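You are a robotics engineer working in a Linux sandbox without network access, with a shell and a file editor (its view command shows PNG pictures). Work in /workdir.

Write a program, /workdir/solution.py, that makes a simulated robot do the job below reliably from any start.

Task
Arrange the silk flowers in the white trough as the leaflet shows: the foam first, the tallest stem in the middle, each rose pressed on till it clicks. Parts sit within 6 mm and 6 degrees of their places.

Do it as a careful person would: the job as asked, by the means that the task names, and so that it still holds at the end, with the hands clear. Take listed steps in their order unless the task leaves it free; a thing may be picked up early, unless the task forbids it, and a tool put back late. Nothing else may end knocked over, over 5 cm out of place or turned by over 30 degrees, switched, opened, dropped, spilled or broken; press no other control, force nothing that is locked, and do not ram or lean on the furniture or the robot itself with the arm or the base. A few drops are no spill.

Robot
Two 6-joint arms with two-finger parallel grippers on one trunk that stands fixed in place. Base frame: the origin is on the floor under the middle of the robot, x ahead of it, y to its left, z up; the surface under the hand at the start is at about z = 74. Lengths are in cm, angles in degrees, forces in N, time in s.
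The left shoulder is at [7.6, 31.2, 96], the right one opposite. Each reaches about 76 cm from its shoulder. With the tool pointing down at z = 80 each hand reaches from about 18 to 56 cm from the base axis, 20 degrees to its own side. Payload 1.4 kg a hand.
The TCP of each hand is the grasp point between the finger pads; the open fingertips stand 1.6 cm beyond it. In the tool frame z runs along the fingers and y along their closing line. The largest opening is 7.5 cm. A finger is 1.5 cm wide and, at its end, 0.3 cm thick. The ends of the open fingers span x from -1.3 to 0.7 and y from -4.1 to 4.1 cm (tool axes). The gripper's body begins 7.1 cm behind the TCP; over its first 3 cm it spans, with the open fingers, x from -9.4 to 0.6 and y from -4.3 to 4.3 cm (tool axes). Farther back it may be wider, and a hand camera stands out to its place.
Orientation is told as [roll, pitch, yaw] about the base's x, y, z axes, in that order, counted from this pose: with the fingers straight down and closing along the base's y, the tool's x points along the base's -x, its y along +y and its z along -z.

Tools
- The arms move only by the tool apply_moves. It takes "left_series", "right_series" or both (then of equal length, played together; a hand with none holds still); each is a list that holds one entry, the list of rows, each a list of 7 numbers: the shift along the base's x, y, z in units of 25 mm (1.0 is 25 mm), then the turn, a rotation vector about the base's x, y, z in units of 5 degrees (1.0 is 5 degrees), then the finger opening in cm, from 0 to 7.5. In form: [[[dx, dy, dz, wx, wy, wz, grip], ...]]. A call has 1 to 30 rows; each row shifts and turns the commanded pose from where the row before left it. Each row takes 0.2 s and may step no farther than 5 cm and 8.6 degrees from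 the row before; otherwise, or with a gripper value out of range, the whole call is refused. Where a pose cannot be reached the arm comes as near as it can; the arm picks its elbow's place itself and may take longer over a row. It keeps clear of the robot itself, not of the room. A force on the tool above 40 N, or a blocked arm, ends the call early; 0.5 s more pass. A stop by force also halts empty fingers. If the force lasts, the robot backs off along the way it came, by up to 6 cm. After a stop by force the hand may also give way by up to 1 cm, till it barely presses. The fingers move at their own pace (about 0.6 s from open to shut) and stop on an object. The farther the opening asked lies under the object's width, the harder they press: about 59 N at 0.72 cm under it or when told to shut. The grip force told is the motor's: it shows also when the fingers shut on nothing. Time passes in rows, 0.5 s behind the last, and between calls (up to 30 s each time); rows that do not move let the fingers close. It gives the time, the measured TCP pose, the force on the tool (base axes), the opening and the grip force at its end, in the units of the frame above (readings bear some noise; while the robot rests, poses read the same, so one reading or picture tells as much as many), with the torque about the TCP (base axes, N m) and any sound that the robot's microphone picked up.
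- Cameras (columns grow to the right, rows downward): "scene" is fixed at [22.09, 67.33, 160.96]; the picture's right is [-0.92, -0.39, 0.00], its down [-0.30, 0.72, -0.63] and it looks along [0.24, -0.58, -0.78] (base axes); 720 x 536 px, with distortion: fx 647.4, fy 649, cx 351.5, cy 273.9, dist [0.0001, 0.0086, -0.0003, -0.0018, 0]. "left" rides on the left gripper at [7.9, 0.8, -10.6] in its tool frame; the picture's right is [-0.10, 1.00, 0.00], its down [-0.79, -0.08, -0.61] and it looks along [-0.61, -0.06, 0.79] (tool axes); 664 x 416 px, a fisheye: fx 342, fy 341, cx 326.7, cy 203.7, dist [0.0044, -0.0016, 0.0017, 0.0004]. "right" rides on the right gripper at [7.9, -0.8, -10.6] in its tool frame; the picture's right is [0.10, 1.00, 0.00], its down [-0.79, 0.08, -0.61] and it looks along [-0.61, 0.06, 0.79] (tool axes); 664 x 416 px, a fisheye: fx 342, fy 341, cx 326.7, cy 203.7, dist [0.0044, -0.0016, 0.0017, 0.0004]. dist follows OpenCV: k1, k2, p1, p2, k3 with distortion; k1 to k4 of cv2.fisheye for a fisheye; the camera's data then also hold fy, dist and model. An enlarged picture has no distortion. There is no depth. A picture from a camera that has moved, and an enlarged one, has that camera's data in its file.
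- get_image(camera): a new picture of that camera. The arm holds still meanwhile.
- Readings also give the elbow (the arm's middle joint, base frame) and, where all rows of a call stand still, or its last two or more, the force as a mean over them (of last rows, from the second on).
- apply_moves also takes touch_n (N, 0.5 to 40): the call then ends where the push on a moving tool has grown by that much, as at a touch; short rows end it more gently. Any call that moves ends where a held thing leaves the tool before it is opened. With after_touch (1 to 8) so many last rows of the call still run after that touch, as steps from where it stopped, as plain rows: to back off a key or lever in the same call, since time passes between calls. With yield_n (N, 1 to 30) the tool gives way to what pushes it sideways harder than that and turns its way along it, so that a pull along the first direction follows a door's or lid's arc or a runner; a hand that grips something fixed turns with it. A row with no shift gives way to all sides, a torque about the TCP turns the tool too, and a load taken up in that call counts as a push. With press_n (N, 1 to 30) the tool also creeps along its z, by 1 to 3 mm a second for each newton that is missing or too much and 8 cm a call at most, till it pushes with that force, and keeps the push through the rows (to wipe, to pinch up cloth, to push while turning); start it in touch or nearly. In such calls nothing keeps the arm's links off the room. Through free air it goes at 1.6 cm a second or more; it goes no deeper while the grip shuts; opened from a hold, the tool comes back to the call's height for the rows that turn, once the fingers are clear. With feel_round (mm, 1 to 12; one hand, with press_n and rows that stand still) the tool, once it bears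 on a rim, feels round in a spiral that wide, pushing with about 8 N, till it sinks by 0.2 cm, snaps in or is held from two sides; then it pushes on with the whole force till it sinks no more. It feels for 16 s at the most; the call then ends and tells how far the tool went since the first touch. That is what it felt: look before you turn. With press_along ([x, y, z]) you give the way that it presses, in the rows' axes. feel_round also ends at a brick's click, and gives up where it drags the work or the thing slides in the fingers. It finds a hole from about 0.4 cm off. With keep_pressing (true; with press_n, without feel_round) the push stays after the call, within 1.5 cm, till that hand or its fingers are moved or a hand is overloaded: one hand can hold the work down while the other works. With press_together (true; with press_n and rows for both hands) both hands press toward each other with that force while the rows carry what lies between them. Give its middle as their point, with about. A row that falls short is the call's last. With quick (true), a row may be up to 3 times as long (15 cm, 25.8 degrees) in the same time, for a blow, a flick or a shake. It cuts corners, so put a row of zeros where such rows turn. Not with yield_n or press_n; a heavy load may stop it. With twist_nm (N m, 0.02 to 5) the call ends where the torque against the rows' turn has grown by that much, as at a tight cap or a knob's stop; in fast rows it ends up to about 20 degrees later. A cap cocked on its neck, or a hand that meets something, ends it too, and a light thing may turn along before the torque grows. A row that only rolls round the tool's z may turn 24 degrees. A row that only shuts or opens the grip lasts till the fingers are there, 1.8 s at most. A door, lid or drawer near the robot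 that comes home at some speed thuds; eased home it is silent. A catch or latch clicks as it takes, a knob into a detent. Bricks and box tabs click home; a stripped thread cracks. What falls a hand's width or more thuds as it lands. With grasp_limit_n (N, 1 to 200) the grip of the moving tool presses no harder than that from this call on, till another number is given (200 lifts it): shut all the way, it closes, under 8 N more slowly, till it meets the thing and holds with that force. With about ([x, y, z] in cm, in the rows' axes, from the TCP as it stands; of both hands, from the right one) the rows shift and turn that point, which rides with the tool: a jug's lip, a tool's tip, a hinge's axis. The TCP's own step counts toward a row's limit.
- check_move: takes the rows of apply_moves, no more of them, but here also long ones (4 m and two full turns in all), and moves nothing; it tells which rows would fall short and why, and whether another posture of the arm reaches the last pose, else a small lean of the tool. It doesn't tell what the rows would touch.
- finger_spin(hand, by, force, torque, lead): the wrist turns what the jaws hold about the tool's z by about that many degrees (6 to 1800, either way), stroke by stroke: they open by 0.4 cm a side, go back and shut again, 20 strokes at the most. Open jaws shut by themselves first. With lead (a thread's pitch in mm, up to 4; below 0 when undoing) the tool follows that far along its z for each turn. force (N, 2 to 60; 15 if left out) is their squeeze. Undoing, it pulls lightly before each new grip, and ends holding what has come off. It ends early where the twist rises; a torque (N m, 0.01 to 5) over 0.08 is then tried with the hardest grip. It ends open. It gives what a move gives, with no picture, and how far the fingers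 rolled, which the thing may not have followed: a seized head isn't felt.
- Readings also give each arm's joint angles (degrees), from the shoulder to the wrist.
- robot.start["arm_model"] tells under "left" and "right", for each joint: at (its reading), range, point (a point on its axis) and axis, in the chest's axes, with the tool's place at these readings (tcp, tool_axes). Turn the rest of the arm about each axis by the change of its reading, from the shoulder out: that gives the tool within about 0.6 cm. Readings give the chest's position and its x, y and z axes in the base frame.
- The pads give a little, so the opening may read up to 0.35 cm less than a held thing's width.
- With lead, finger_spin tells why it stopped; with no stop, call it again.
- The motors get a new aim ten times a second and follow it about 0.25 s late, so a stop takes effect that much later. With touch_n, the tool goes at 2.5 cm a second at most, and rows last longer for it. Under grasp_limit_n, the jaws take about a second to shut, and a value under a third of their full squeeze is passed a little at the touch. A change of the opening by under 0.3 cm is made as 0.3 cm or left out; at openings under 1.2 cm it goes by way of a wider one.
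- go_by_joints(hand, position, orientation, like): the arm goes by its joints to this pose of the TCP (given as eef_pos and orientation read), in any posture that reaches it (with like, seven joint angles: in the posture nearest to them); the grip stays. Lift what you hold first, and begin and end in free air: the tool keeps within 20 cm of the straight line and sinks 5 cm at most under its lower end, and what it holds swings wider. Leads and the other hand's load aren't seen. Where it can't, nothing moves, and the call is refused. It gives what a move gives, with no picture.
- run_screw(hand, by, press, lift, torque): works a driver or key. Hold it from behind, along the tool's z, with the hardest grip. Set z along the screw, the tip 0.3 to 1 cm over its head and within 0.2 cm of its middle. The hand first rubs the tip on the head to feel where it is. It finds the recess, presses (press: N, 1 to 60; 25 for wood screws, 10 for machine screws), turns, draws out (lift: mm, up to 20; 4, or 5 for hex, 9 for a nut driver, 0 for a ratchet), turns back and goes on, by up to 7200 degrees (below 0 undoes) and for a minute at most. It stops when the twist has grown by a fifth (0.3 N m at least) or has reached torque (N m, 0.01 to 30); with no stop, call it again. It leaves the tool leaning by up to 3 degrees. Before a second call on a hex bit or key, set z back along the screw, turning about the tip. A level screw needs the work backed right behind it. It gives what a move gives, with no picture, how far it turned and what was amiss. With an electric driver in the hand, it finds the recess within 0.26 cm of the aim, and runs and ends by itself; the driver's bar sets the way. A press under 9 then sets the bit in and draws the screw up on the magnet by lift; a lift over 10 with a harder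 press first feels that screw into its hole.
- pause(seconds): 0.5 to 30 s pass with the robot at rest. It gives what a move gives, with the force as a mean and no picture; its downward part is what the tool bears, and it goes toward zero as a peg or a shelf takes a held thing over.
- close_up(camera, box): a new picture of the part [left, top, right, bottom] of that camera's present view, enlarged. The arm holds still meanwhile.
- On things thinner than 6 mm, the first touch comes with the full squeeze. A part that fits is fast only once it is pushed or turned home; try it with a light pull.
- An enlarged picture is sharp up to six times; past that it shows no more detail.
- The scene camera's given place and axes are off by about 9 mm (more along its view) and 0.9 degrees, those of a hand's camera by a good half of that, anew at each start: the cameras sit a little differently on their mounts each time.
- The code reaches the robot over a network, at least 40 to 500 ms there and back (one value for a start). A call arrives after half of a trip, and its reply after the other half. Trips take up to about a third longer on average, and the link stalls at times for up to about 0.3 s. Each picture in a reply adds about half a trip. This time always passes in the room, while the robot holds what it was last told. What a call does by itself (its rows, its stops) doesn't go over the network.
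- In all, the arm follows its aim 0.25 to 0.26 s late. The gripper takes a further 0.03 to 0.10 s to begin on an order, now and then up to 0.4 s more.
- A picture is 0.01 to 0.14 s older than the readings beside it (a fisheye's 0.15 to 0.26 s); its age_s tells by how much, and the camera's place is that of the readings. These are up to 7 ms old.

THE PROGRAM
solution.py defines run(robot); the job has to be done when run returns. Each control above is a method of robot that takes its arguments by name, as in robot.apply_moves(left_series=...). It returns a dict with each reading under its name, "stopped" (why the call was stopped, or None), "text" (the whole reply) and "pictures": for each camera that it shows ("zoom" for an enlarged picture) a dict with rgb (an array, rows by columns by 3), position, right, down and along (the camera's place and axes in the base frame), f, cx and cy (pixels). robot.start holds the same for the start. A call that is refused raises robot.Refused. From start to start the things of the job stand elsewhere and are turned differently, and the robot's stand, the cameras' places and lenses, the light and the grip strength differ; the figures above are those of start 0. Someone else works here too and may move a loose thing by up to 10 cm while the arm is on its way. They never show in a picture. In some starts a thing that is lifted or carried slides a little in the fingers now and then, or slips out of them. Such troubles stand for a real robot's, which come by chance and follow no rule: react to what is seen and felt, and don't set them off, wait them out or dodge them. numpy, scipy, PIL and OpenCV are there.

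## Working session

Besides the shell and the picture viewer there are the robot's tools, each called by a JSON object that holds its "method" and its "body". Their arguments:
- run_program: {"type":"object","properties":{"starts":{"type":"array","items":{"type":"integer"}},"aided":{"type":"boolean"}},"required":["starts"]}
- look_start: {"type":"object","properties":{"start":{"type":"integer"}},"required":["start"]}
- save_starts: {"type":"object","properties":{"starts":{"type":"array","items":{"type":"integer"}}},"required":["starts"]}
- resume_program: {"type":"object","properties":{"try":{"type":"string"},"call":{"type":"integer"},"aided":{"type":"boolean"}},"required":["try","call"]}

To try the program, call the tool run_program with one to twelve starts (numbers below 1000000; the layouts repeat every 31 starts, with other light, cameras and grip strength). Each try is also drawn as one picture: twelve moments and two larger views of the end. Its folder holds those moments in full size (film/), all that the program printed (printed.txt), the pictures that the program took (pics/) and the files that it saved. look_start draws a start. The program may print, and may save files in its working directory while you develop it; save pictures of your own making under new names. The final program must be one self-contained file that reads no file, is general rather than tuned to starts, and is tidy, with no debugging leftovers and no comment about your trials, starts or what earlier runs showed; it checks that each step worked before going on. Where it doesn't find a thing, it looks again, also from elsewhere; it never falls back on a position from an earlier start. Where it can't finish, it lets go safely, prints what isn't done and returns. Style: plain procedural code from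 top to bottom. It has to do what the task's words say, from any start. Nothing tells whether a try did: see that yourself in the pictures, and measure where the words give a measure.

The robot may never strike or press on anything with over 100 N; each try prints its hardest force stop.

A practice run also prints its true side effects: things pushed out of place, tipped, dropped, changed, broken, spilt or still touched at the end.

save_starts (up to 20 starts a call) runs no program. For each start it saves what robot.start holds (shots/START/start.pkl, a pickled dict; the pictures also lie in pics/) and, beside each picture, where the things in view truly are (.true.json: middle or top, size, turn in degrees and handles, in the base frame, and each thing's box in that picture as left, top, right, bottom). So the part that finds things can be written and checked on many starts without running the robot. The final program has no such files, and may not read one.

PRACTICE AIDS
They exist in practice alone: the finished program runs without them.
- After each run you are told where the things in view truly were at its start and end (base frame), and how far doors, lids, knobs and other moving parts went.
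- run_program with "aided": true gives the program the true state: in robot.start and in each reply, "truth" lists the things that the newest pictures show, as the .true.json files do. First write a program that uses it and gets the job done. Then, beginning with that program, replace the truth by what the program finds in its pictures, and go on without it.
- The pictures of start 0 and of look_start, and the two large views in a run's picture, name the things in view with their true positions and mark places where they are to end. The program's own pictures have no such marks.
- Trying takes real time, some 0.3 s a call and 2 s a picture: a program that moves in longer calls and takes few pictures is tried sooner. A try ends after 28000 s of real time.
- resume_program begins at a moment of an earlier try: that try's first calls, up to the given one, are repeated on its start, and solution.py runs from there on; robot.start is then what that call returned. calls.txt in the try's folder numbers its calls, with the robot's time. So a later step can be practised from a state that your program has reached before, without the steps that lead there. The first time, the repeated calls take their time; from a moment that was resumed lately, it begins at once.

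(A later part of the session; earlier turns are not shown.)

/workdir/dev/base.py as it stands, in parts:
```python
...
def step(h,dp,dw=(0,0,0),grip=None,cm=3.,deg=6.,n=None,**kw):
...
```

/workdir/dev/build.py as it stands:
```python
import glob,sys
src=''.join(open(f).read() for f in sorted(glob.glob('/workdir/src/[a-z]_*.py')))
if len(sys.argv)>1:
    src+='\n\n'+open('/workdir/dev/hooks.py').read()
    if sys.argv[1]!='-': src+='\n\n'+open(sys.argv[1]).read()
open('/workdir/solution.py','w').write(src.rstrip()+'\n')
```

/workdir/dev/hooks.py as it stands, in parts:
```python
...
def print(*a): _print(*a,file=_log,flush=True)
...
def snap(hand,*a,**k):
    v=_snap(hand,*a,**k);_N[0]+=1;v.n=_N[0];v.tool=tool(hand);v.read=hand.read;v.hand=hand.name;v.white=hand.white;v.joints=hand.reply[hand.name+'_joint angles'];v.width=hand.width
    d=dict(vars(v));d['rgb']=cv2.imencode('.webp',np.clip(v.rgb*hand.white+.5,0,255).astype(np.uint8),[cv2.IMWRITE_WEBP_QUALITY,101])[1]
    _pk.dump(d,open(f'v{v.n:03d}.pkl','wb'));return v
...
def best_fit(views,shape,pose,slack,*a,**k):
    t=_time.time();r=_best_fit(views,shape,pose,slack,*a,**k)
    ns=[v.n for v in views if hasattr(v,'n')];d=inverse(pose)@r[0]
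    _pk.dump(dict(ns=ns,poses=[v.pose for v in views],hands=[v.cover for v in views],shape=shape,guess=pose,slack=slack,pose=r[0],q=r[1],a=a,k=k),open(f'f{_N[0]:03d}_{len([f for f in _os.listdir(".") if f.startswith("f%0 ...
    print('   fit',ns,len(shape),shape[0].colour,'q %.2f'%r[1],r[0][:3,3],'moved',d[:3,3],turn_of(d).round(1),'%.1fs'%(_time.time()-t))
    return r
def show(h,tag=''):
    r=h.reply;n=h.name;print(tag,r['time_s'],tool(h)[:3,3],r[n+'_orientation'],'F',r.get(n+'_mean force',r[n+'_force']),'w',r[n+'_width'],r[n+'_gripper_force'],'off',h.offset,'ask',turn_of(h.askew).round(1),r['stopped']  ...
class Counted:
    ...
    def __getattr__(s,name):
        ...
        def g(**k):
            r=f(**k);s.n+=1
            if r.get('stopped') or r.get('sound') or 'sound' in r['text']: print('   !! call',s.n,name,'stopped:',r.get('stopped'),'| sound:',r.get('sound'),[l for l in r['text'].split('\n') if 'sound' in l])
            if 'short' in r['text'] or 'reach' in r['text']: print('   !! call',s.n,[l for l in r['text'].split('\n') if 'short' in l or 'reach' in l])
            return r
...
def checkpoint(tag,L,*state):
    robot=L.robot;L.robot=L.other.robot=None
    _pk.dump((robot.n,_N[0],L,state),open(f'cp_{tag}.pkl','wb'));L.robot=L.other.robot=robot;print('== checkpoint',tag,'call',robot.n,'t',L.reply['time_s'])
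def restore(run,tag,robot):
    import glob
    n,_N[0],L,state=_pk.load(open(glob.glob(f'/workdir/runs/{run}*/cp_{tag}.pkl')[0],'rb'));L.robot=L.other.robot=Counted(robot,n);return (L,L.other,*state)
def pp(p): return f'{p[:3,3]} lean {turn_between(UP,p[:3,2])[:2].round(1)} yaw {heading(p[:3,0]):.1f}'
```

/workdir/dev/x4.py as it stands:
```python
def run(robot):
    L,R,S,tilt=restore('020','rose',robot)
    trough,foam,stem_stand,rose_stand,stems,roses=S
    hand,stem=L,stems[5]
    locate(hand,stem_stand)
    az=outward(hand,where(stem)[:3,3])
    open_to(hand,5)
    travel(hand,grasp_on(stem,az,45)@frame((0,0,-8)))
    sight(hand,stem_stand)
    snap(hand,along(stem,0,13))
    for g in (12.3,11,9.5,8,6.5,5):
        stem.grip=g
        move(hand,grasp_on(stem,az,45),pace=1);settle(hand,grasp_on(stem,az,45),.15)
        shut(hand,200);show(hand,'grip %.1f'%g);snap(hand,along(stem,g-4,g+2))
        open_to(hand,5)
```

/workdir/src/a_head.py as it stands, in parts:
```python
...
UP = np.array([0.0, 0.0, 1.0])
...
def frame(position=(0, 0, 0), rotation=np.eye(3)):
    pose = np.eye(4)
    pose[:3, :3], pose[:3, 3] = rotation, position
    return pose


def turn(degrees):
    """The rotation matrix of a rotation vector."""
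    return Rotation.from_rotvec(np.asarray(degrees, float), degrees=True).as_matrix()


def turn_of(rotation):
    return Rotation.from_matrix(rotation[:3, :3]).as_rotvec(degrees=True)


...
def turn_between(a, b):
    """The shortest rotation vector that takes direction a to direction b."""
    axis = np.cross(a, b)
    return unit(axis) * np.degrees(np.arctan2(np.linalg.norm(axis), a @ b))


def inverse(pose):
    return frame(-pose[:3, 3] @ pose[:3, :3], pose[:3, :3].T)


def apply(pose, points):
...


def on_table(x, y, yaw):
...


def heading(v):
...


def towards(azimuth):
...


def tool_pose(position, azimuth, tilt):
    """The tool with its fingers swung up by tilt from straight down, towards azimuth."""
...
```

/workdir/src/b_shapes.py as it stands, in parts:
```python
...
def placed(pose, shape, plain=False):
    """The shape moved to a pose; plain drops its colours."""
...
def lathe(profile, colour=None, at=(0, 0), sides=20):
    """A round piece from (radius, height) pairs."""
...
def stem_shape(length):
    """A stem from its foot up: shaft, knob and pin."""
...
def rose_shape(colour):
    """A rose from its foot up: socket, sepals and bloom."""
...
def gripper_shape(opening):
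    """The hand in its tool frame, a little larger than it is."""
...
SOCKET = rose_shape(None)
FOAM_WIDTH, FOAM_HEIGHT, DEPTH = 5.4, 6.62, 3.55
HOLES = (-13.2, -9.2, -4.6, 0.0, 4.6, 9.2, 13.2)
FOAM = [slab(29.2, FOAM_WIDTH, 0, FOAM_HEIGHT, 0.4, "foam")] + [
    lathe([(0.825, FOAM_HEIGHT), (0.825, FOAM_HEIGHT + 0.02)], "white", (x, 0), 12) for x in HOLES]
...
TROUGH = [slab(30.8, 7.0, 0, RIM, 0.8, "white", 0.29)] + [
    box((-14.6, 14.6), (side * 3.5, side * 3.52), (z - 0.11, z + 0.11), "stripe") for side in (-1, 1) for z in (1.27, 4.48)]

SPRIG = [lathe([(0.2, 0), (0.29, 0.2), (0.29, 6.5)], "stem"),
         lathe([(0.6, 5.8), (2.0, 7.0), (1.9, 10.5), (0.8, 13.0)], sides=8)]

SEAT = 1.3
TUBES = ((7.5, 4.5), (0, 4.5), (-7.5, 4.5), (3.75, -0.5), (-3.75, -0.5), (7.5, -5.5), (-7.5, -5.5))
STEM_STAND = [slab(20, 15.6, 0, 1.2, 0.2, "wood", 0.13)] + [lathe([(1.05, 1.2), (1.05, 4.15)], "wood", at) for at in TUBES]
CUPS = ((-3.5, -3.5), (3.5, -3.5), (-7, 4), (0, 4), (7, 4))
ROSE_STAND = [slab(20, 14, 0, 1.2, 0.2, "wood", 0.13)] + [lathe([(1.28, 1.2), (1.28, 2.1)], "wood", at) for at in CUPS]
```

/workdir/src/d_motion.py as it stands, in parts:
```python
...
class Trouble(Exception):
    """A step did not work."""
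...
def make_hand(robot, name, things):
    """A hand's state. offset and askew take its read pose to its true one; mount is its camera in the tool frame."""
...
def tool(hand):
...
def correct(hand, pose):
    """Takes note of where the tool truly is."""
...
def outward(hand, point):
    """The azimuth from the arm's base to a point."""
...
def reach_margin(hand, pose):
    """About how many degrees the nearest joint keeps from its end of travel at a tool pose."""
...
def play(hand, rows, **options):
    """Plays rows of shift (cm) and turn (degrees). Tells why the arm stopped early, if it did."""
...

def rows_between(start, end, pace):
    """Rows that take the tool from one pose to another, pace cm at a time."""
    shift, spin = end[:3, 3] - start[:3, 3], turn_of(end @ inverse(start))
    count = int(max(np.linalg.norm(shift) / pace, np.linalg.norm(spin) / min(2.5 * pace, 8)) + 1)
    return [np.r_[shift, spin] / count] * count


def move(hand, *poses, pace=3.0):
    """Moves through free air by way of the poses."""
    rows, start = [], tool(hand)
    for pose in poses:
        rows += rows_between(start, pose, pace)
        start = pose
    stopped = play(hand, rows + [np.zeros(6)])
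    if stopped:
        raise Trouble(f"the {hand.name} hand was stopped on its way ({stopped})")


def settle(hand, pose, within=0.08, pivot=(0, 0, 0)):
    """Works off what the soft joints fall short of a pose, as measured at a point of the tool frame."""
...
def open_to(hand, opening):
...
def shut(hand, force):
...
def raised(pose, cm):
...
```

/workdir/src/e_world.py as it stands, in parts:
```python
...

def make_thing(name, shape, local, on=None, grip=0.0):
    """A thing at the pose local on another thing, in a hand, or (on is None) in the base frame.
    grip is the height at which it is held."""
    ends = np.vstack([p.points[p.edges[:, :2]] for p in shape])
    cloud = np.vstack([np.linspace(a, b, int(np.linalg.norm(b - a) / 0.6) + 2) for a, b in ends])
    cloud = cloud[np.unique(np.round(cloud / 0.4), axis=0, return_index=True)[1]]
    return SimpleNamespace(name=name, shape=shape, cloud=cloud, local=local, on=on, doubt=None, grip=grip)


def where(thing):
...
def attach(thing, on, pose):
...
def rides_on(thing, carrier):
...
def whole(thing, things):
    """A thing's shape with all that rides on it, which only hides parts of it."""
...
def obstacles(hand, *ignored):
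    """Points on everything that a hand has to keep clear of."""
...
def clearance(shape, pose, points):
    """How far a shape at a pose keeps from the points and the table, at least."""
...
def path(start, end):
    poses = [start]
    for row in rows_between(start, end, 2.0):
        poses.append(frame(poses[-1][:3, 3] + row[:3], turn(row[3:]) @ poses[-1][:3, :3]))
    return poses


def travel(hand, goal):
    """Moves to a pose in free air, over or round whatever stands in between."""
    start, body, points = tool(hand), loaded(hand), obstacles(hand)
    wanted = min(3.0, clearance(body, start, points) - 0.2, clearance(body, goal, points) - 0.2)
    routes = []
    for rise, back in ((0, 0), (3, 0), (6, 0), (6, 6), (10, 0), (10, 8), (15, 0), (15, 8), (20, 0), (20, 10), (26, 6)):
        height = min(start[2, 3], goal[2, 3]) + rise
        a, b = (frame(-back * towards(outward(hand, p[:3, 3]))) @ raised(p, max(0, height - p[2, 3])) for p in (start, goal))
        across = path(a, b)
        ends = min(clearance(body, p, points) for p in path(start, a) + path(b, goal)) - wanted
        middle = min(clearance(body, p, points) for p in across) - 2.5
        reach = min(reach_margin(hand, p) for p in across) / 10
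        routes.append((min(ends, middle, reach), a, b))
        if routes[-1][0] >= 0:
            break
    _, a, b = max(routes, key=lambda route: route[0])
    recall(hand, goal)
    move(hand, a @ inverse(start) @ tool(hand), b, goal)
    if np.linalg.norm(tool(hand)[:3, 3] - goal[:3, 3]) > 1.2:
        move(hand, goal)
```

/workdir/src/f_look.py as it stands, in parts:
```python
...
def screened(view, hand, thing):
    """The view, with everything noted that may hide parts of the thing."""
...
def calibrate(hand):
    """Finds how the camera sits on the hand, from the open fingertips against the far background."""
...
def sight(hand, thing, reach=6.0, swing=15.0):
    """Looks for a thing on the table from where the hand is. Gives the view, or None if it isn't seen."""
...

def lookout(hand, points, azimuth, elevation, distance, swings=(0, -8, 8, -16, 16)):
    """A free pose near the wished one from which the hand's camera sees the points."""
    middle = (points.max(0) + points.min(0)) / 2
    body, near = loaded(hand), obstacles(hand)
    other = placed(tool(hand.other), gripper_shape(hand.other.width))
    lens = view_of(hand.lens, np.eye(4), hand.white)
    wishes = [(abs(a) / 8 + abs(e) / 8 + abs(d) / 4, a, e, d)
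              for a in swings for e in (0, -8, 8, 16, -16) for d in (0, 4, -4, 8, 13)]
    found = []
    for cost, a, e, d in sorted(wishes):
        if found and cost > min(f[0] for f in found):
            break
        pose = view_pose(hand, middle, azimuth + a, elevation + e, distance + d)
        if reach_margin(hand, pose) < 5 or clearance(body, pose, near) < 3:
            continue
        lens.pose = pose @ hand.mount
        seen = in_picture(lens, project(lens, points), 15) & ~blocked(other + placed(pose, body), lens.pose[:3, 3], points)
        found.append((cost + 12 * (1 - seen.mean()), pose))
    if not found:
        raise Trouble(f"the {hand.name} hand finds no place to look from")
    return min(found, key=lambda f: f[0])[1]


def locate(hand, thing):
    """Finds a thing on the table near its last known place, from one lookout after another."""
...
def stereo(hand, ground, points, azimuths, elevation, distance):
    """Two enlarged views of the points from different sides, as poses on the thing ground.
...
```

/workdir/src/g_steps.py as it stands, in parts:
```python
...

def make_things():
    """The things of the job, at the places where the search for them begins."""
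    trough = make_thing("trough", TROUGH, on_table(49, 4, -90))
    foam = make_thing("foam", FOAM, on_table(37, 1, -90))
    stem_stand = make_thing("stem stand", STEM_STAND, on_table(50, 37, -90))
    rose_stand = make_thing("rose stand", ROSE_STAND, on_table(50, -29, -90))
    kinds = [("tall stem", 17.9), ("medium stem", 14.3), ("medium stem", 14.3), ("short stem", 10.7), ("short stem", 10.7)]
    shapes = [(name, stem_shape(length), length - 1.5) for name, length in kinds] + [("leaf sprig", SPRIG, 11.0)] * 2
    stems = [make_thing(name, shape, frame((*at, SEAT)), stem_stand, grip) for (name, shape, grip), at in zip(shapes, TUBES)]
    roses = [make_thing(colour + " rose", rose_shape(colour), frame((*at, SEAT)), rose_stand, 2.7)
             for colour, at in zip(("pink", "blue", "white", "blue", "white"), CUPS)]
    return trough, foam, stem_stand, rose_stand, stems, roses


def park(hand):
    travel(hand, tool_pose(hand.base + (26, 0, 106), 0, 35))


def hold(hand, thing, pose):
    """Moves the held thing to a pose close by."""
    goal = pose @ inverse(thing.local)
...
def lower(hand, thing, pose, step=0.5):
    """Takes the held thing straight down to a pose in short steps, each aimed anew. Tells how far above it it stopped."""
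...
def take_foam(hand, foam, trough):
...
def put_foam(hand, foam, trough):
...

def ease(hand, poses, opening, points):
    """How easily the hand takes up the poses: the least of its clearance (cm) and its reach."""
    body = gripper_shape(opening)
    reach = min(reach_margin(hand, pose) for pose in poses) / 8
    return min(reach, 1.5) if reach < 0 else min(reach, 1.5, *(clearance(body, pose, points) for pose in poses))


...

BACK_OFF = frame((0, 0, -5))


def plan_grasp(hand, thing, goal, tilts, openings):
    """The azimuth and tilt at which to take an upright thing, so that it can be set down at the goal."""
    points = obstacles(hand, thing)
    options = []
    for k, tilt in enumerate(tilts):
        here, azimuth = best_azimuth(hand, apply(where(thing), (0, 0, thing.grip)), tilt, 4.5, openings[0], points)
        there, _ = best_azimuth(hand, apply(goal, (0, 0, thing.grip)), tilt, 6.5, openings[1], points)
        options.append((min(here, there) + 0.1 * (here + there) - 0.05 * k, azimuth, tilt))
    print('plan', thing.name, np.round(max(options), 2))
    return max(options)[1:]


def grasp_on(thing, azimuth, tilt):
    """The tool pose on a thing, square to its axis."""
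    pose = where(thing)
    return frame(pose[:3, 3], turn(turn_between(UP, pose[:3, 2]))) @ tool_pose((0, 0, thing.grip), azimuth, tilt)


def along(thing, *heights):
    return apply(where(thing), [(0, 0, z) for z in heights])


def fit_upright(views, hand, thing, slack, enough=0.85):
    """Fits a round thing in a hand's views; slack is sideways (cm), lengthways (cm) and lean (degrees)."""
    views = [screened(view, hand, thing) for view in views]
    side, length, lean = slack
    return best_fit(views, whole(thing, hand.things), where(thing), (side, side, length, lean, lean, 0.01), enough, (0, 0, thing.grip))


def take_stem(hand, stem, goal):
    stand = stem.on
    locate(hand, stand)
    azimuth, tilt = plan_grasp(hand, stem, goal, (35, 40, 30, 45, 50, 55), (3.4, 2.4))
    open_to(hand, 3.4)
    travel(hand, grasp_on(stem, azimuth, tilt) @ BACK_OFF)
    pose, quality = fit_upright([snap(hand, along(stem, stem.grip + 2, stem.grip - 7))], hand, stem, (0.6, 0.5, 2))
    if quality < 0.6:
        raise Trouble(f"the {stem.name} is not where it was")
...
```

```bash
cd /workdir; python3 - <<'E'
s=open('src/b_shapes.py').read()
s=s.replace('''SPRIG = [lathe([(0.2, 0), (0.29, 0.2), (0.29, 6.5)], "stem"),
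         lathe([(0.6, 5.8), (2.0, 7.0), (1.9, 10.5), (0.8, 13.0)], sides=8)]''','''SPRIG_LENGTH = 12.9
SPRIG = [lathe([(0.2, 0), (0.29, 0.2), (0.29, 7.0)], "stem"),
         lathe([(0.6, 6.4), (1.7, 7.2), (1.6, 9.5), (0.9, SPRIG_LENGTH)], sides=8)]''')
open('src/b_shapes.py','w').write(s)

s=open('src/e_world.py').read()
s=s.replace('''def make_thing(name, shape, local, on=None, grip=0.0):
    """A thing at the pose local on another thing, in a hand, or (on is None) in the base frame.
    grip is the height at which it is held."""''','''def make_thing(name, shape, local, on=None, grip=0.0, width=0.0):
    """A thing at the pose local on another thing, in a hand, or (on is None) in the base frame.
    grip is the height at which it is held, width what the fingers then read."""''').replace("doubt=None, grip=grip)","doubt=None, grip=grip, width=width)")
s=s.replace('''    if np.linalg.norm(tool(hand)[:3, 3] - goal[:3, 3]) > 1.2:
        move(hand, goal)
''','''    short = np.linalg.norm(tool(hand)[:3, 3] - goal[:3, 3])
    if short > 4:
        raise Trouble(f"the {hand.name} hand does not get to where it should")
    if short > 1.2:
        move(hand, goal)
''')
open('src/e_world.py','w').write(s)

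s=open('src/d_motion.py').read()
s=s.replace('''def rows_between(start, end, pace):
    """Rows that take the tool from one pose to another, pace cm at a time."""
    shift, spin = end[:3, 3] - start[:3, 3], turn_of(end @ inverse(start))
    count = int(max(np.linalg.norm(shift) / pace, np.linalg.norm(spin) / min(2.5 * pace, 8)) + 1)
    return [np.r_[shift, spin] / count] * count
''','''def between(start, end):
    """The shift and turn from one pose to another."""
    return np.r_[end[:3, 3] - start[:3, 3], turn_of(end @ inverse(start))]


def rows_of(step, pace):
    """Rows that make a shift and turn, pace cm at a time."""
    count = int(max(np.linalg.norm(step[:3]) / pace, np.linalg.norm(step[3:]) / min(2.5 * pace, 8)) + 1)
    return [step / count] * count
''').replace("rows += rows_between(start, pose, pace)","rows += rows_of(between(start, pose), pace)")
open('src/d_motion.py','w').write(s)
s=open('src/e_world.py').read()
s=s.replace("rows_between(start, end, 2.0)","rows_of(between(start, end), 2.0)")
open('src/e_world.py','w').write(s)

s=open('src/f_look.py').read()
s=s.replace('''def lookout(hand, points, azimuth, elevation, distance, swings=(0, -8, 8, -16, 16)):
    """A free pose near the wished one from which the hand's camera sees the points."""''','''def lookout(hand, points, azimuth, elevation, distance, screens=()):
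    """A free pose near the wished one from which the hand's camera sees the points, past the things in screens."""''')
s=s.replace("for a in swings for e in","for a in (0, -8, 8, -16, 16) for e in")
s=s.replace('''    other = placed(tool(hand.other), gripper_shape(hand.other.width))
    lens''','''    other = placed(tool(hand.other), gripper_shape(hand.other.width)) + [p for t in screens for p in placed(where(t), t.shape)]
    lens''')
open('src/f_look.py','w').write(s)

s=open('src/g_steps.py').read()
a=s.index('def make_things');b=s.index('def park')
s=s[:a]+'''def make_things():
    """The things of the job, at the places where the search for them begins."""
    trough = make_thing("trough", TROUGH, on_table(49, 4, -90))
    foam = make_thing("foam", FOAM, on_table(37, 1, -90), width=3.1)
    stem_stand = make_thing("stem stand", STEM_STAND, on_table(50, 37, -90))
    rose_stand = make_thing("rose stand", ROSE_STAND, on_table(50, -29, -90))
    kinds = [("tall stem", 17.9), ("medium stem", 14.3), ("medium stem", 14.3), ("short stem", 10.7), ("short stem", 10.7)]
    shapes = [(name, stem_shape(length), length - 1.5, 1.25) for name, length in kinds] + [("leaf sprig", SPRIG, 12.0, 1.9)] * 2
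    stems = [make_thing(name, shape, frame((*at, SEAT)), stem_stand, grip, width)
             for (name, shape, grip, width), at in zip(shapes, TUBES)]
    roses = [make_thing(colour + " rose", rose_shape(colour), frame((*at, SEAT)), rose_stand, 2.7, 3.66)
             for colour, at in zip(("pink", "blue", "white", "blue", "white"), CUPS)]
    return trough, foam, stem_stand, rose_stand, stems, roses


'''+s[b:]
a=s.index('def ease')
s=s[:a]+'''BACK_OFF = frame((0, 0, -5))


def upright(position, azimuth):
    return frame(position, turn((0, 0, azimuth)))


def ease(hand, poses, opening, points):
    """How easily the hand takes up the poses: the least of its clearance (cm) and its reach."""
    body = gripper_shape(opening)
    reach = min(reach_margin(hand, pose) for pose in poses) / 8
    return min(reach, 1.5) if reach < 0 else min(reach, 1.5, *(clearance(body, pose, points) for pose in poses))


def best_azimuth(hand, foot, grasp, rise, opening, points):
    """The azimuth from which the hand best gets at a part with its foot there, backs off it and lifts it; with its merit."""
    options = []
    for swing in range(-70, 71, 10):
        azimuth = outward(hand, foot) + swing
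        pose = upright(foot, azimuth) @ grasp
        poses = [pose, pose @ frame((0, 0, -2.5)), pose @ BACK_OFF, raised(pose, rise / 2), raised(pose, rise)]
        options.append((ease(hand, poses, opening, points) - abs(swing) / 100, azimuth))
    return max(options)


def plan_grasp(hand, part, goal, tilts):
    """The azimuth and the grasp with which to take an upright part, so that it can be set down with its foot at the goal."""
    points = obstacles(hand, part)
    options = []
    for k, tilt in enumerate(tilts):
        grasp = tool_pose((0, 0, part.grip), 0, tilt)
        here, azimuth = best_azimuth(hand, where(part)[:3, 3], grasp, 4.5, part.width + 2, points)
        there, _ = best_azimuth(hand, goal, grasp, 6.0, part.width + 1.1, points)
        options.append((min(here, there) + 0.1 * (here + there) - 0.05 * k, azimuth, grasp, here, there, tilt))
    best = max(options, key=lambda option: option[0])
    print('plan', part.name, 'az %.0f here %.2f there %.2f tilt %d' % (best[1], *best[3:]))
    return best[1:3]


def along(thing, *heights):
    return apply(where(thing), [(0, 0, z) for z in heights])


def fit_upright(views, hand, thing, slack, enough=0.85):
    """Fits a round thing in a hand's views; slack is sideways (cm), lengthways (cm) and lean (degrees)."""
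    views = [screened(view, hand, thing) for view in views]
    side, length, lean = slack
    return best_fit(views, whole(thing, hand.things), where(thing), (side, side, length, lean, lean, 0.01), enough, (0, 0, thing.grip))


def take_part(hand, part, goal):
    """Draws a stem, sprig or rose out of its stand."""
    stand = part.on
    locate(hand, stand)
    azimuth, grasp = plan_grasp(hand, part, goal, (40, 45, 50, 35, 55) if "rose" in part.name else (35, 40, 30, 45, 50, 55))
    attach(part, stand, upright(where(part)[:3, 3], azimuth))
    open_to(hand, part.width + 2)
    travel(hand, where(part) @ grasp @ BACK_OFF)
    if "stem" in part.name:
        pose, quality = fit_upright([snap(hand, along(part, part.grip + 2, part.grip - 7))], hand, part, (0.6, 0.5, 2))
        if quality < 0.6:
            raise Trouble(f"the {part.name} is not where it was")
        attach(part, stand, pose)
    elif not sight(hand, stand):
        raise Trouble(f"the {stand.name} is not where it was")
    move(hand, where(part) @ grasp @ frame((0, 0, -3)), where(part) @ grasp, pace=1.0)
    settle(hand, where(part) @ grasp, 0.15)
    shut(hand, 200)
    show(hand, 'shut')
    if abs(hand.width - part.width) > 0.45:
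        raise Trouble(f"the {part.name} is not in the hand")
    attach(part, hand, where(part))
    move(hand, raised(tool(hand), 4.8), pace=1.0)


def put_stem(hand, stem, foam, hole, depth):
    """Sets a stem or sprig into a hole of the foam and lets go of it at that depth."""
    eye = hand.other
    mouth = (hole, 0, FOAM_HEIGHT)
    _, azimuth = best_azimuth(hand, apply(foam.local, mouth) - UP * depth, inverse(stem.local), depth + 2.5, stem.width + 1.1, obstacles(hand))
    travel(hand, upright(apply(foam.local, mouth) + UP * 2.5, azimuth) @ inverse(stem.local))
    rings = [(x, 0, FOAM_HEIGHT) for x in HOLES if abs(x - hole) < 9]
    for k in range(6):
        views = stereo(eye, foam, np.r_[along(stem, 0, 3, 6, stem.grip), apply(foam.local, rings)], (25, 60), 28, 34)
        pose, quality = fit_upright(views, eye, stem, (1.2, 1.0, 4))
        if quality < 0.6:
            raise Trouble(f"the {stem.name} is not seen over the foam")
        correct(hand, pose @ inverse(stem.local))
        off, lean = pose[:3, 3] - apply(foam.local, mouth), turn_between(pose[:3, 2], UP)
        print('stem off', off, lean)
        straight = turn(lean) @ pose[:3, :3]
        hold(hand, stem, frame(apply(foam.local, mouth) + UP * 0.6, straight))
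        if k and np.linalg.norm(off[:2]) < 0.25 and np.linalg.norm(lean) < 1.5:
            break
    lower(hand, stem, frame(apply(foam.local, mouth) - UP * depth, straight), 0.7)
    open_to(hand, stem.width + 1.1)
    attach(stem, foam, frame(apply(foam.local, mouth) - UP * DEPTH, straight))
    move(hand, tool(hand) @ BACK_OFF, pace=1.5)
    views = stereo(eye, foam, np.r_[along(stem, 4, 7, stem.grip + 2), apply(foam.local, rings)], (25, 60), 28, 34)
    pose, quality = fit_upright(views, eye, stem, (0.5, 0.7, 3))
    attach(stem, foam, pose)
    print('in foam', pp(stem.local))
    park(eye)


def measure_rose(hand, rose, stem):
    """Finds the held rose against the stem below it, from the cameras of both hands. Gives its offset from its seat."""
    points = np.r_[along(stem, stem.grip - 4, stem.grip), along(rose, 0, 3)]
    views = []
    for eye in (hand, hand.other):
        view = snap(eye, points)
        pose, quality = fit_upright([view], eye, stem, (1.0, 1.0, 1.0), 0.75)
        if quality < 0.55:
            raise Trouble(f"the {stem.name} is not seen under the {rose.name}")
        view.pose = where(stem) @ inverse(pose) @ view.pose
        views.append(screened(view, eye, rose))
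    pose, quality = best_fit(views, SOCKET, where(rose), (1.0, 1.0, 1.0, 2, 2, 0.01), 0.7, (0, 0, 0.6))
    if quality < 0.45:
        raise Trouble(f"the {rose.name} is not seen over its stem")
    attach(rose, hand, pose)
    print('rose off', pp(frame(-seat_of(stem)) @ pose))
    return pose[:3, 3] - seat_of(stem)


def seat_of(stem):
    return along(stem, stem.grip + 0.6)[0]


def press(hand):
    """Presses straight down till a click is heard, then eases off. The soft joints yield outward and
    upward under the load, so the command leads the other way. Tells whether it clicked."""
    start = tool(hand)
    ahead = towards(outward(hand, start[:3, 3]))
    lead = np.r_[-0.3 * ahead - 0.5 * UP, 0.85 * np.cross(UP, ahead)]
    total, clicked = np.zeros(6), False
    for _ in range(40):
        drift = between(tool(hand), start) * (1, 1, 0, 1, 1, 1)
        lead += 0.15 * drift
        stopped = play(hand, rows_of(lead + 0.6 * drift, 0.4) + [np.zeros(6)] * 2)
        total += lead + 0.6 * drift
        clicked = any(word in str(hand.reply.get("heard")) for word in ("snap", "click"))
        if clicked or stopped or hand.reply[hand.name + "_force"][2] > 32 or np.linalg.norm(drift[:2]) > 0.8:
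            break
    show(hand, 'pressed %s %s %s' % (clicked, total, between(start, tool(hand))))
    if not stopped:
        play(hand, rows_of(-total, 1.0) + [np.zeros(6)] * 2)
    show(hand, 'eased %s' % between(start, tool(hand)))
    return clicked


def put_rose(hand, rose, stem, foam):
    eye = hand.other
    _, azimuth = best_azimuth(hand, seat_of(stem), inverse(rose.local), 3.5, rose.width + 1.1, obstacles(hand))
    travel(hand, upright(seat_of(stem) + UP * 3.4, azimuth) @ inverse(rose.local))
    points = np.r_[along(stem, stem.grip - 3, stem.grip - 1, stem.grip), along(rose, 0, 0.5)]
    others = [t for t in hand.things if rides_on(t, foam) and t not in (foam, stem)]
    print('az', azimuth)
    travel(eye, lookout(eye, points, azimuth - 65, 12, 26, others))
    for h in (hand, eye):
        print('foam seen', sight(h, foam) is not None)
    for k in range(8):
        off = measure_rose(hand, rose, stem)
        straight = turn(turn_between(where(rose)[:3, 2], where(stem)[:3, 2])) @ where(rose)[:3, :3]
        hold(hand, rose, frame(seat_of(stem) + UP * 1.3, straight))
        if k and np.linalg.norm(off[:2]) < 0.2:
            lower(hand, rose, frame(seat_of(stem) + UP * 0.4, straight), 0.35)
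            off = measure_rose(hand, rose, stem)
            if off[2] < 0.65 and np.linalg.norm(off[:2]) < 0.25:
                break
            move(hand, raised(tool(hand), 1.5), pace=0.5)
    else:
        raise Trouble(f"the {rose.name} does not go on its pin")
    if not press(hand):
        raise Trouble(f"the {rose.name} does not click")
    open_to(hand, rose.width + 1.1)
    attach(rose, stem, frame(seat_of(stem), where(stem)[:3, :3]))
    move(hand, tool(hand) @ BACK_OFF, pace=1.5)
    park(eye)


'''
open('src/g_steps.py','w').write(s)
s=open('dev/hooks.py').read()
s=s.replace("""if r.get('stopped') or r.get('sound') or 'sound' in r['text']: print('   !! call',s.n,name,'stopped:',r.get('stopped'),'| sound:',r.get('sound'),[l for l in r['text'].split('\\n') if 'sound' in l])""","""if r.get('stopped') or 'heard' in r['text']: print('   !! call',s.n,name,'stopped:',r.get('stopped'),'| heard:',repr(r.get('heard')))""")
open('dev/hooks.py','w').write(s)
E
cat > dev/x2.py <<'E'
def run(robot):
    robot=Counted(robot)
    trough,foam,stem_stand,rose_stand,stems,roses=S=make_things()
    things=[trough,foam,stem_stand,rose_stand,*stems,*roses]
    L,R=make_hand(robot,'left',things),make_hand(robot,'right',things);L.other=R;R.other=L
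    for h in (L,R): calibrate(h)
    for h,t in ((L,stem_stand),(R,rose_stand),(R,trough)):
        locate(h,t);print(t.name,pp(t.local))
    park(R)
    take_foam(L,foam,trough)
    put_foam(L,foam,trough);park(R)
    for stem,hole in zip(stems[:5],(0,4.6,-4.6,9.2,-9.2)):
        checkpoint(f'stem{hole}',L,S)
        take_part(L,stem,apply(foam.local,(hole,0,FOAM_HEIGHT-DEPTH)));put_stem(L,stem,foam,hole,DEPTH-.15)
    park(L)
    rest(L,R,S)
def rest(L,R,S,skip=0):
    trough,foam,stem_stand,rose_stand,stems,roses=S
    for r,s in ((1,3),(3,4),(2,1),(4,2),(0,0))[skip:]:
        checkpoint(f'rose{r}',L,S)
        if roses[r].on is not R: take_part(R,roses[r],seat_of(stems[s]))
        put_rose(R,roses[r],stems[s],foam)
    park(R)
    for stem,hole in zip(stems[5:],(13.2,-13.2)):
        checkpoint(f'stem{hole}',L,S)
        take_part(L,stem,apply(foam.local,(hole,0,FOAM_HEIGHT-1.6)));put_stem(L,stem,foam,hole,1.6)
    park(L)
E
cp dev/x2.py dev/x4.py; cat >> dev/x4.py <<'E'
def run(robot):
    L,R,S,tilt=restore('020','rose',robot)
    new=make_things()
    for a,b in zip(L.things,[*new[:4],*new[4],*new[5]]): a.shape,a.cloud,a.grip,a.width=b.shape,b.cloud,b.grip,b.width
    rose=S[5][1];attach(rose,R,upright(where(rose)[:3,3],heading(tool(R)[:3,1])-90))
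    rest(L,R,S)
E
python3 dev/build.py dev/x4.py
```

```text
(no output)
```

{"method": "resume_program", "body": {"try": "020_start10", "call": 298}}

```text
start 10: the program crashed; ended at 473 s after 1 calls; force stops 0; side effects: sf head0 is still touched; picture: runs/025_start10/film.png
truly, at the start (base frame, cm): white trough middle [49.7, 4.1, 76.9], turned -90.0 degrees; foam block middle [36.7, 4.1, 77.3], turned -90.0 degrees; short stem middle [51.0, 40.5, 80.7], turned -94.0 degrees; medium stem middle [56.0, 43.9, 82.5], turned -94.0 degrees; tall stem middle [55.4, 28.8, 84.3], turned -94.0 degrees; medium stem middle [55.9, 36.3, 82.5], turned -94.0 degrees; short stem middle [50.5, 33.0, 80.7], turned -94.0 degrees; leaf sprig middle [46.4, 44.7, 81.8], turned -94.0 degrees; leaf sprig middle [45.4, 29.7, 81.8], turned -94.0 degrees; blue silk rose middle [45.4, -29.3, 77.4], turned -118.0 degrees; white silk rose middle [50.4, -35.9, 77.4], turned -118.0 degrees; pink silk rose middle [48.6, -23.1, 77.4], turned -118.0 degrees; white silk rose middle [56.9, -23.6, 77.4], turned -118.0 degrees; blue silk rose middle [53.6, -29.7, 77.4], turned -118.0 degrees; flower head stand middle [50.1, -27.9, 75.1], turned -118.0 degrees; stem stand middle [51.2, 36.7, 76.1], turned -94.0 degrees
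truly, at the end (base frame, cm): white trough middle [49.7, 4.1, 76.9], turned -90.0 degrees; foam block middle [49.7, 4.0, 78.0], turned -90.0 degrees; short stem middle [49.7, 13.3, 83.1], turned -78.0 degrees; medium stem middle [49.7, 8.6, 84.9], turned -144.0 degrees; tall stem middle [49.6, 4.2, 86.7], turned -122.0 degrees; medium stem middle [49.7, -0.6, 84.9], turned -165.0 degrees; short stem middle [49.7, -5.2, 83.1], turned -43.0 degrees; leaf sprig middle [46.4, 44.7, 81.8], turned -94.0 degrees; leaf sprig middle [45.3, 29.7, 81.8], turned -94.0 degrees; blue silk rose middle [49.9, -5.3, 93.5], turned -58.0 degrees; white silk rose middle [50.3, -35.9, 77.4], turned -118.0 degrees; pink silk rose middle [48.6, -23.1, 77.4], turned -118.0 degrees; white silk rose middle [56.9, -23.6, 77.4], turned -118.0 degrees; blue silk rose middle [53.6, -29.7, 77.4], turned -118.0 degrees; leaflet middle [76.1, 4.1, 87.3], turned -90.0 degrees; flower head stand middle [50.0, -27.9, 75.1], turned -118.0 degrees
Traceback (most recent call last):
  File "solution.py", line 1142, in run
    rest(L,R,S)
    ~~~~^^^^^^^
  File "solution.py", line 1131, in rest
    put_rose(R,roses[r],stems[s],foam)
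    ~~~~~~~~^^^^^^^^^^^^^^^^^^^^^^^^^^
  File "solution.py", line 1045, in put_rose
    others = [t for t in hand.things if rides_on(t, foam) and t not in (foam, stem)]
                                                              ^^^^^^^^^^^^^^^^^^^^^
ValueError: The truth value of an array with more than one element is ambiguous. Use a.any() or a.all()
```

```bash
cd /workdir; cat $(ls -d runs/* | tail -1)/log.txt | grep -v 'q 0.[89]\|q 1.0' | cut -c1-230
```

```text
== checkpoint rose1 call 298 t 468.8
```

```bash
cd /workdir; sed -i 's/rides_on(t, foam) and t not in (foam, stem)\]/rides_on(t, foam) and t.grip and t is not stem]/' src/g_steps.py; python3 dev/build.py dev/x4.py
```

```text
(no output)
```

{"method": "resume_program", "body": {"try": "020_start10", "call": 298}}

```text
start 10: the program crashed; ended at 757 s after 197 calls; force stops 0; side effects: sf head1 is still touched; picture: runs/026_start10/film.png
truly, at the start (base frame, cm): white trough middle [49.7, 4.1, 76.9], turned -90.0 degrees; foam block middle [36.7, 4.1, 77.3], turned -90.0 degrees; short stem middle [51.0, 40.5, 80.7], turned -94.0 degrees; medium stem middle [56.0, 43.9, 82.5], turned -94.0 degrees; tall stem middle [55.4, 28.8, 84.3], turned -94.0 degrees; medium stem middle [55.9, 36.3, 82.5], turned -94.0 degrees; short stem middle [50.5, 33.0, 80.7], turned -94.0 degrees; leaf sprig middle [46.4, 44.7, 81.8], turned -94.0 degrees; leaf sprig middle [45.4, 29.7, 81.8], turned -94.0 degrees; blue silk rose middle [45.4, -29.3, 77.4], turned -118.0 degrees; white silk rose middle [50.4, -35.9, 77.4], turned -118.0 degrees; pink silk rose middle [48.6, -23.1, 77.4], turned -118.0 degrees; white silk rose middle [56.9, -23.6, 77.4], turned -118.0 degrees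; blue silk rose middle [53.6, -29.7, 77.4], turned -118.0 degrees; flower head stand middle [50.1, -27.9, 75.1], turned -118.0 degrees; stem stand middle [51.2, 36.7, 76.1], turned -94.0 degrees
truly, at the end (base frame, cm): white trough middle [49.7, 4.1, 76.9], turned -90.0 degrees; foam block middle [49.8, 4.0, 78.0], turned -90.0 degrees; short stem middle [49.9, 13.1, 83.1], turned -79.0 degrees; medium stem middle [50.0, 8.7, 84.9], turned -143.0 degrees; tall stem middle [49.8, 4.3, 86.7], turned -118.0 degrees; medium stem middle [49.7, -0.5, 84.9], turned -166.0 degrees; short stem middle [50.0, -5.2, 83.1], turned -44.0 degrees; leaf sprig middle [46.4, 44.7, 81.8], turned -94.0 degrees; leaf sprig middle [45.3, 29.7, 81.8], turned -94.0 degrees; blue silk rose middle [50.2, -5.2, 89.6], turned -58.0 degrees; white silk rose middle [50.3, 7.9, 96.1], turned -39.0 degrees; pink silk rose middle [48.5, -23.1, 77.4], turned -118.0 degrees; white silk rose middle [49.4, -0.4, 93.2], turned -71.0 degrees; blue silk rose middle [50.1, 12.9, 89.6], turned -81.0 degrees; leaflet middle [76.1, 4.1, 87.3], turned -90.0 degrees; stem stand middle [51.2, 36.7, 76.1], turned -94.0 degrees
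Traceback (most recent call last):
  File "solution.py", line 1142, in run
    rest(L,R,S)
    ~~~~^^^^^^^
  File "solution.py", line 1131, in rest
    put_rose(R,roses[r],stems[s],foam)
    ~~~~~~~~^^^^^^^^^^^^^^^^^^^^^^^^^^
  File "solution.py", line 1051, in put_rose
    off = measure_rose(hand, rose, stem)
  File "solution.py", line 1003, in measure_rose
    raise Trouble(f"the {stem.name} is not seen under the {rose.name}")
<run_path>.Trouble: the medium stem is not seen under the white rose
```

```bash
cd /workdir; cat $(ls -d runs/* | tail -1)/log.txt | grep -v 'q 0.[89]\|q 1.0' | cut -c1-230
```

```text
== checkpoint rose1 call 298 t 468.8
az 60.56548513631009
foam seen True
foam seen True
   fit [62] 3 stem q 0.72 [49.59 -4.32 78.02] moved [-0.11 -0.31  0.33] [-0.1  0.3  0. ] 0.3s
rose off [ 0.22 -0.09  3.75] lean [ 1.3 -0.4] yaw 60.2
rose off [0.02 0.09 1.27] lean [ 1.2 -0.7] yaw 60.2
lower 0.00 0.25 501.4 [49.81 -4.28 90.69] [-6.7, -41.1, 64.9] F [0.0, -0.5, 1.1] w 3.66 58.3 off [-0.03  0.08 -0.41] ask [-2.9  0.7  3.3]  
rose off [ 0.03 -0.07  0.41] lean [-0.3 -3.3] yaw 59.9
   !! call 337 apply_moves stopped: None | heard: 'snap'
pressed True [-2.21 -1.9  -5.5  -5.2   6.73 -0.92] [-0.01  0.04 -1.46 -0.12  0.01  0.02] 519.3 [49.83 -4.29 89.19] [-6.6, -41.0, 64.8] F [-0.94, 0.01, 8.59] w 3.66 57.7 off [-0.03  0.08 -0.41] ask [-2.9  0.7  3.3]  
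eased [-0.17  0.17 -0.39  0.03  0.1   0.05] 521.8 [49.67 -4.16 90.26] [-6.4, -41.1, 64.7] F [0.44, -0.21, 0.15] w 3.66 58.1 off [-0.03  0.08 -0.41] ask [-2.9  0.7  3.3]  
== checkpoint rose3 call 341 t 528.9
plan blue rose az -29 here 1.00 there 0.10 tilt 55
shut 545.9 [ 53.71 -29.23  77.99] [-2.5, -57.2, -28.2] F [0.11, 0.13, -0.04] w 3.74 58.1 off [ 0.45 -0.06 -0.87] ask [-1.7  2.5  0.3]  
az 5.551497481813527
   fit [70] 31 foam q 0.00 [49.65  4.98 74.67] moved [0. 0. 0.] [0. 0. 0.] 0.1s
   fit [70] 31 foam q 0.14 [57.47  9.63 71.86] moved [ 0.51 -0.14 -0.63] [ 0.2 -0.3  0.2] 0.3s
foam seen False
foam seen True
   fit [72, 73] 3 green q 0.78 [50.34 14.42 91.54] moved [ 0.49  0.27 -0.07] [-1.6  0.3 -0. ] 0.1s
rose off [0.73 0.28 4.05] lean [-0.9 -0.5] yaw 5.5
rose off [ 0.16 -0.14  1.38] lean [-1.6  0.1] yaw 5.6
rose off [-0.05  0.1   1.19] lean [-1.3 -0.2] yaw 5.7
lower 0.09 0.37 590.6 [48.97 13.69 90.64] [2.9, -58.3, 2.9] F [0.2, 0.3, 0.4] w 3.7 57.6 off [ 0.18 -0.33 -0.91] ask [-0.9  2.3  0.9]  
   fit [78, 79] 3 green q 0.59 [49.63 14.08 87.98] moved [-0.02  0.06  0.08] [-0.5 -1.  -0. ] 0.7s
rose off [ 0.02 -0.06  0.48] lean [-1.  -1.5] yaw 5.4
   !! call 403 ['right hand out of reach, approached as far as the arm can: row 2 (row 2: the arm would meet the other arm; short by 0.3 cm and 0.0 degrees)']
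   !! call 406 ['right hand out of reach, approached as far as the arm can: row 1 (row 1: the arm would meet the other arm; short by 0.3 cm and 0.0 degrees)']
   !! call 409 ['right hand out of reach, approached as far as the arm can: row 1 (row 1: the arm would meet the other arm; short by 0.3 cm and 0.0 degrees)']
   !! call 414 ['right hand out of reach, approached as far as the arm can: row 1 (row 1: the arm would meet the other arm; short by 0.3 cm and 1.0 degrees)']
   !! call 420 apply_moves stopped: None | heard: 'snap'
pressed True [ -1.72  -0.61 -16.     6.35   0.07  -1.66] [ 0.07  0.18 -1.31  0.98 -0.33 -0.26] 637.8 [49.08 13.85 89.24] [4.8, -58.7, 1.0] F [-2.1, -2.24, 5.75] w 3.7 57.6 off [ 0.18 -0.33 -0.91] ask [-0.9  2.3  0.9]  
   !! call 421 ['right hand out of reach, approached as far as the arm can: row 1 (row 1: the arm would meet the other arm; short by 0.4 cm and 0.0 degrees)']
eased [-0.11  0.3  -0.93  0.67 -0.34  0.13] 638.6 [48.9  13.97 89.62] [4.2, -58.7, 1.9] F [1.7, 4.4, 7.0] w 3.7 57.1 off [ 0.18 -0.33 -0.91] ask [-0.9  2.3  0.9]  
== checkpoint rose2 call 424 t 644.9
plan white rose az 8 here 0.94 there 1.28 tilt 45
shut 664.2 [ 56.78 -23.04  77.89] [-4.7, -46.8, 10.6] F [-0.48, -0.2, -0.02] w 3.66 58.7 off [-0.05  0.04 -0.72] ask [-2.7  2.1  1.9]  
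az 54.581677243369676
foam seen True
foam seen True
rose off [ 0.57 -0.4   3.85] lean [ 0.5 -0.5] yaw 54.6
rose off [ 0.01 -0.04  1.49] lean [-0.8 -0.2] yaw 54.6
lower 0.07 0.12 695.5 [49.66  0.11 94.13] [-6.3, -46.3, 59.3] F [-1.6, -1.2, -0.9] w 3.66 57.5 off [ 0.02 -0.17 -0.68] ask [-2.6  1.   3.1]  
   fit [88, 89] 3 green q 0.59 [49.92  0.14 91.51] moved [0.08 0.07 0.03] [ 0.4 -0.2  0. ] 0.6s
rose off [ 0.02 -0.05  0.44] lean [ 0.2 -0.1] yaw 54.4
   !! call 475 apply_moves stopped: None | heard: 'snap'
pressed True [-2.26 -2.14 -6.5  -6.16  7.81 -0.88] [-0.01  0.03 -0.93  0.44 -0.32 -0.15] 716.6 [49.68  0.09 93.14] [-6.2, -46.9, 59.1] F [-0.16, -0.17, 11.34] w 3.66 57.5 off [ 0.02 -0.17 -0.68] ask [-2.6  1.   3.1]  
eased [-0.12  0.22  0.17  0.42 -0.15  0.2 ] 719.3 [49.57  0.28 94.24] [-6.0, -46.8, 59.3] F [-1.93, -1.38, -1.29] w 3.66 57.8 off [ 0.02 -0.17 -0.68] ask [-2.6  1.   3.1]  
== checkpoint rose4 call 479 t 726.5
plan white rose az -7 here 0.92 there 0.36 tilt 50
shut 743.4 [ 50.65 -35.69  78.07] [-5.4, -52.2, -3.5] F [-0.2, -0.03, 1.05] w 3.63 57.7 off [ 0.3   0.31 -0.78] ask [-2.5  2.   2.2]  
az 71.98413360810221
foam seen True
foam seen True
   fit [94] 3 stem q 0.49 [50.02  9.53 77.75] moved [-0.1   0.1   0.04] [-0.2 -0.6  0. ] 0.5s
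```

```bash
cd /workdir; python3 dev/sv.py 026 4 0.5 92 93 94 70 78 79 88 89
```

```text
(no output)
```

View /workdir/tmp/a.png

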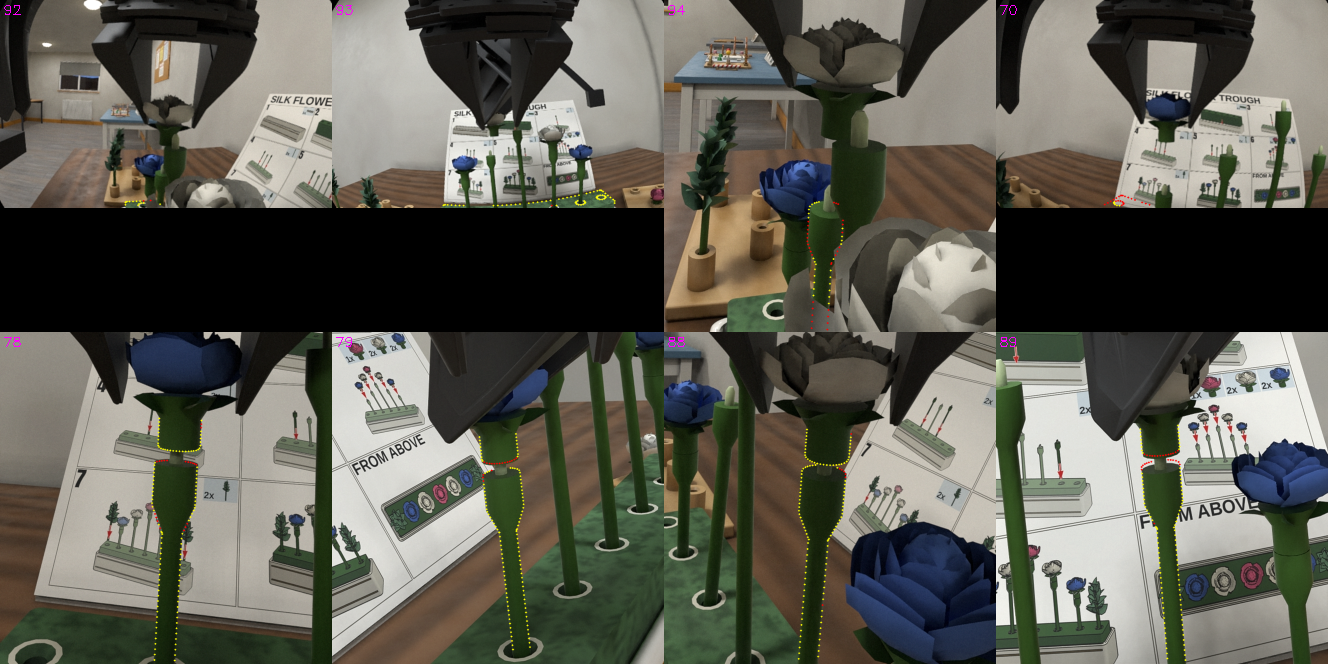

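```bash
cd /workdir; python3 - <<'E'
s=open('src/g_steps.py').read()
s=s.replace('''def park(hand):
    travel(hand, tool_pose(hand.base + (26, 0, 106), 0, 35))
''','''def park(hand):
    """Takes an empty hand out of the way and opens it."""
    travel(hand, tool_pose(hand.base + (26, 0, 106), 0, 35))
    if hand.grip < 7.5:
        open_to(hand, 7.5)
''')
a=s.index('def best_azimuth');b=s.index('def along')
s=s[:a]+'''def best_azimuth(hand, foot, grasp, rise, opening, points, widest=180):
    """The azimuth, up to widest either way, from which the hand best gets at a part with its foot there,
    backs off it and lifts it; with its merit."""
    options = []
    for swing in range(-70, 71, 7):
        azimuth = outward(hand, foot) + swing
        pose = upright(foot, azimuth) @ grasp
        poses = [pose, pose @ frame((0, 0, -2.5)), pose @ BACK_OFF, raised(pose, rise / 2), raised(pose, rise)]
        if abs(azimuth) <= widest:
            options.append((ease(hand, poses, opening, points) - abs(swing) / 150, azimuth))
    return max(options)


def plan_grasp(hand, part, goal):
    """The azimuth and the grasp with which to take an upright part, so that it can be set down with its foot at the goal."""
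    points = obstacles(hand, part)
    tilts, widest = ((40, 45, 50, 35, 55), ACROSS) if "rose" in part.name else ((35, 40, 30, 45, 50, 55), 180)
    options = []
    for k, tilt in enumerate(tilts):
        grasp = tool_pose((0, 0, part.grip), 0, tilt)
        here, azimuth = best_azimuth(hand, where(part)[:3, 3], grasp, 4.5, part.width + 2, points)
        there, az2 = best_azimuth(hand, goal, grasp, 3.5 if "rose" in part.name else 6.0, part.width + 1, points, widest)
        options.append((min(here, there) + 0.1 * (here + there) - 0.05 * k, azimuth, grasp, here, there, tilt, az2))
    best = max(options, key=lambda option: option[0])
    print('plan', part.name, 'az %.0f here %.2f there %.2f tilt %d az2 %d' % (best[1], *best[3:]))
    return best[1:3]


'''+s[b:]
s=s.replace('''plan_grasp(hand, part, goal, (40, 45, 50, 35, 55) if "rose" in part.name else (35, 40, 30, 45, 50, 55))''','plan_grasp(hand, part, goal)')
s=s.replace('BACK_OFF = frame((0, 0, -5))\n','BACK_OFF = frame((0, 0, -5))\nACROSS = 52\n')
s=s.replace('width + 1.1','width + 1')
s=s.replace('rose.width + 1, obstacles(hand))','rose.width + 1, obstacles(hand), ACROSS)')
s=s.replace('''azimuth - 65, 12, 26, others))
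    for h in (hand, eye):
        print('foam seen', sight(h, foam) is not None)
''','''max(azimuth - 65, -ACROSS), 12, 26, others))
''')
s=s.replace('''    if not press(hand):''','''    park(eye)
    if not press(hand):''').replace('''    move(hand, tool(hand) @ BACK_OFF, pace=1.5)
    park(eye)
''','''    move(hand, tool(hand) @ BACK_OFF, pace=1.5)
''')
a=s.index('def press');b=s.index('def put_rose')
s=s[:a]+'''def press(hand):
    """Presses straight down till a click is heard, then eases off. The soft joints yield outward and
    upward under the load, so the command leads the other way. Tells whether it clicked."""
    start = tool(hand)
    ahead = towards(outward(hand, start[:3, 3]))
    lead = np.r_[-0.3 * ahead - 0.5 * UP, 0.85 * np.cross(UP, ahead)]
    for k in range(40):
        drift = between(tool(hand), start) * (1, 1, 0, 1, 1, 1)
        lead += 0.15 * drift
        stopped = play(hand, rows_of(lead + 0.6 * drift, 0.4) + [np.zeros(6)] * 2)
        clicked = any(word in str(hand.reply.get("heard")) for word in ("snap", "click"))
        if clicked or stopped or hand.reply[hand.name + "_force"][2] > 32 or np.linalg.norm(drift[:2]) > 0.8:
            break
    show(hand, 'pressed %s %s %s %s' % (clicked, k, lead, between(start, tool(hand))))
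    for k in range(30):
        drift = between(tool(hand), start)
        if drift[2] < 0.45 and hand.reply[hand.name + "_force"][2] < 4:
            break
        play(hand, rows_of(drift * (0.8, 0.8, 0, 0.8, 0.8, 0.8) - 2 * lead, 0.5) + [np.zeros(6)] * 2)
    show(hand, 'eased %s %s' % (k, between(start, tool(hand))))
    return clicked


'''+s[b:]
open('src/g_steps.py','w').write(s)
E
cp dev/x2.py dev/x4.py; cat >> dev/x4.py <<'E'
def run(robot):
    L,R,S=restore('026','rose4',robot)
    rest(L,R,S,3)
E
python3 dev/build.py dev/x4.py
```

```text
(no output)
```

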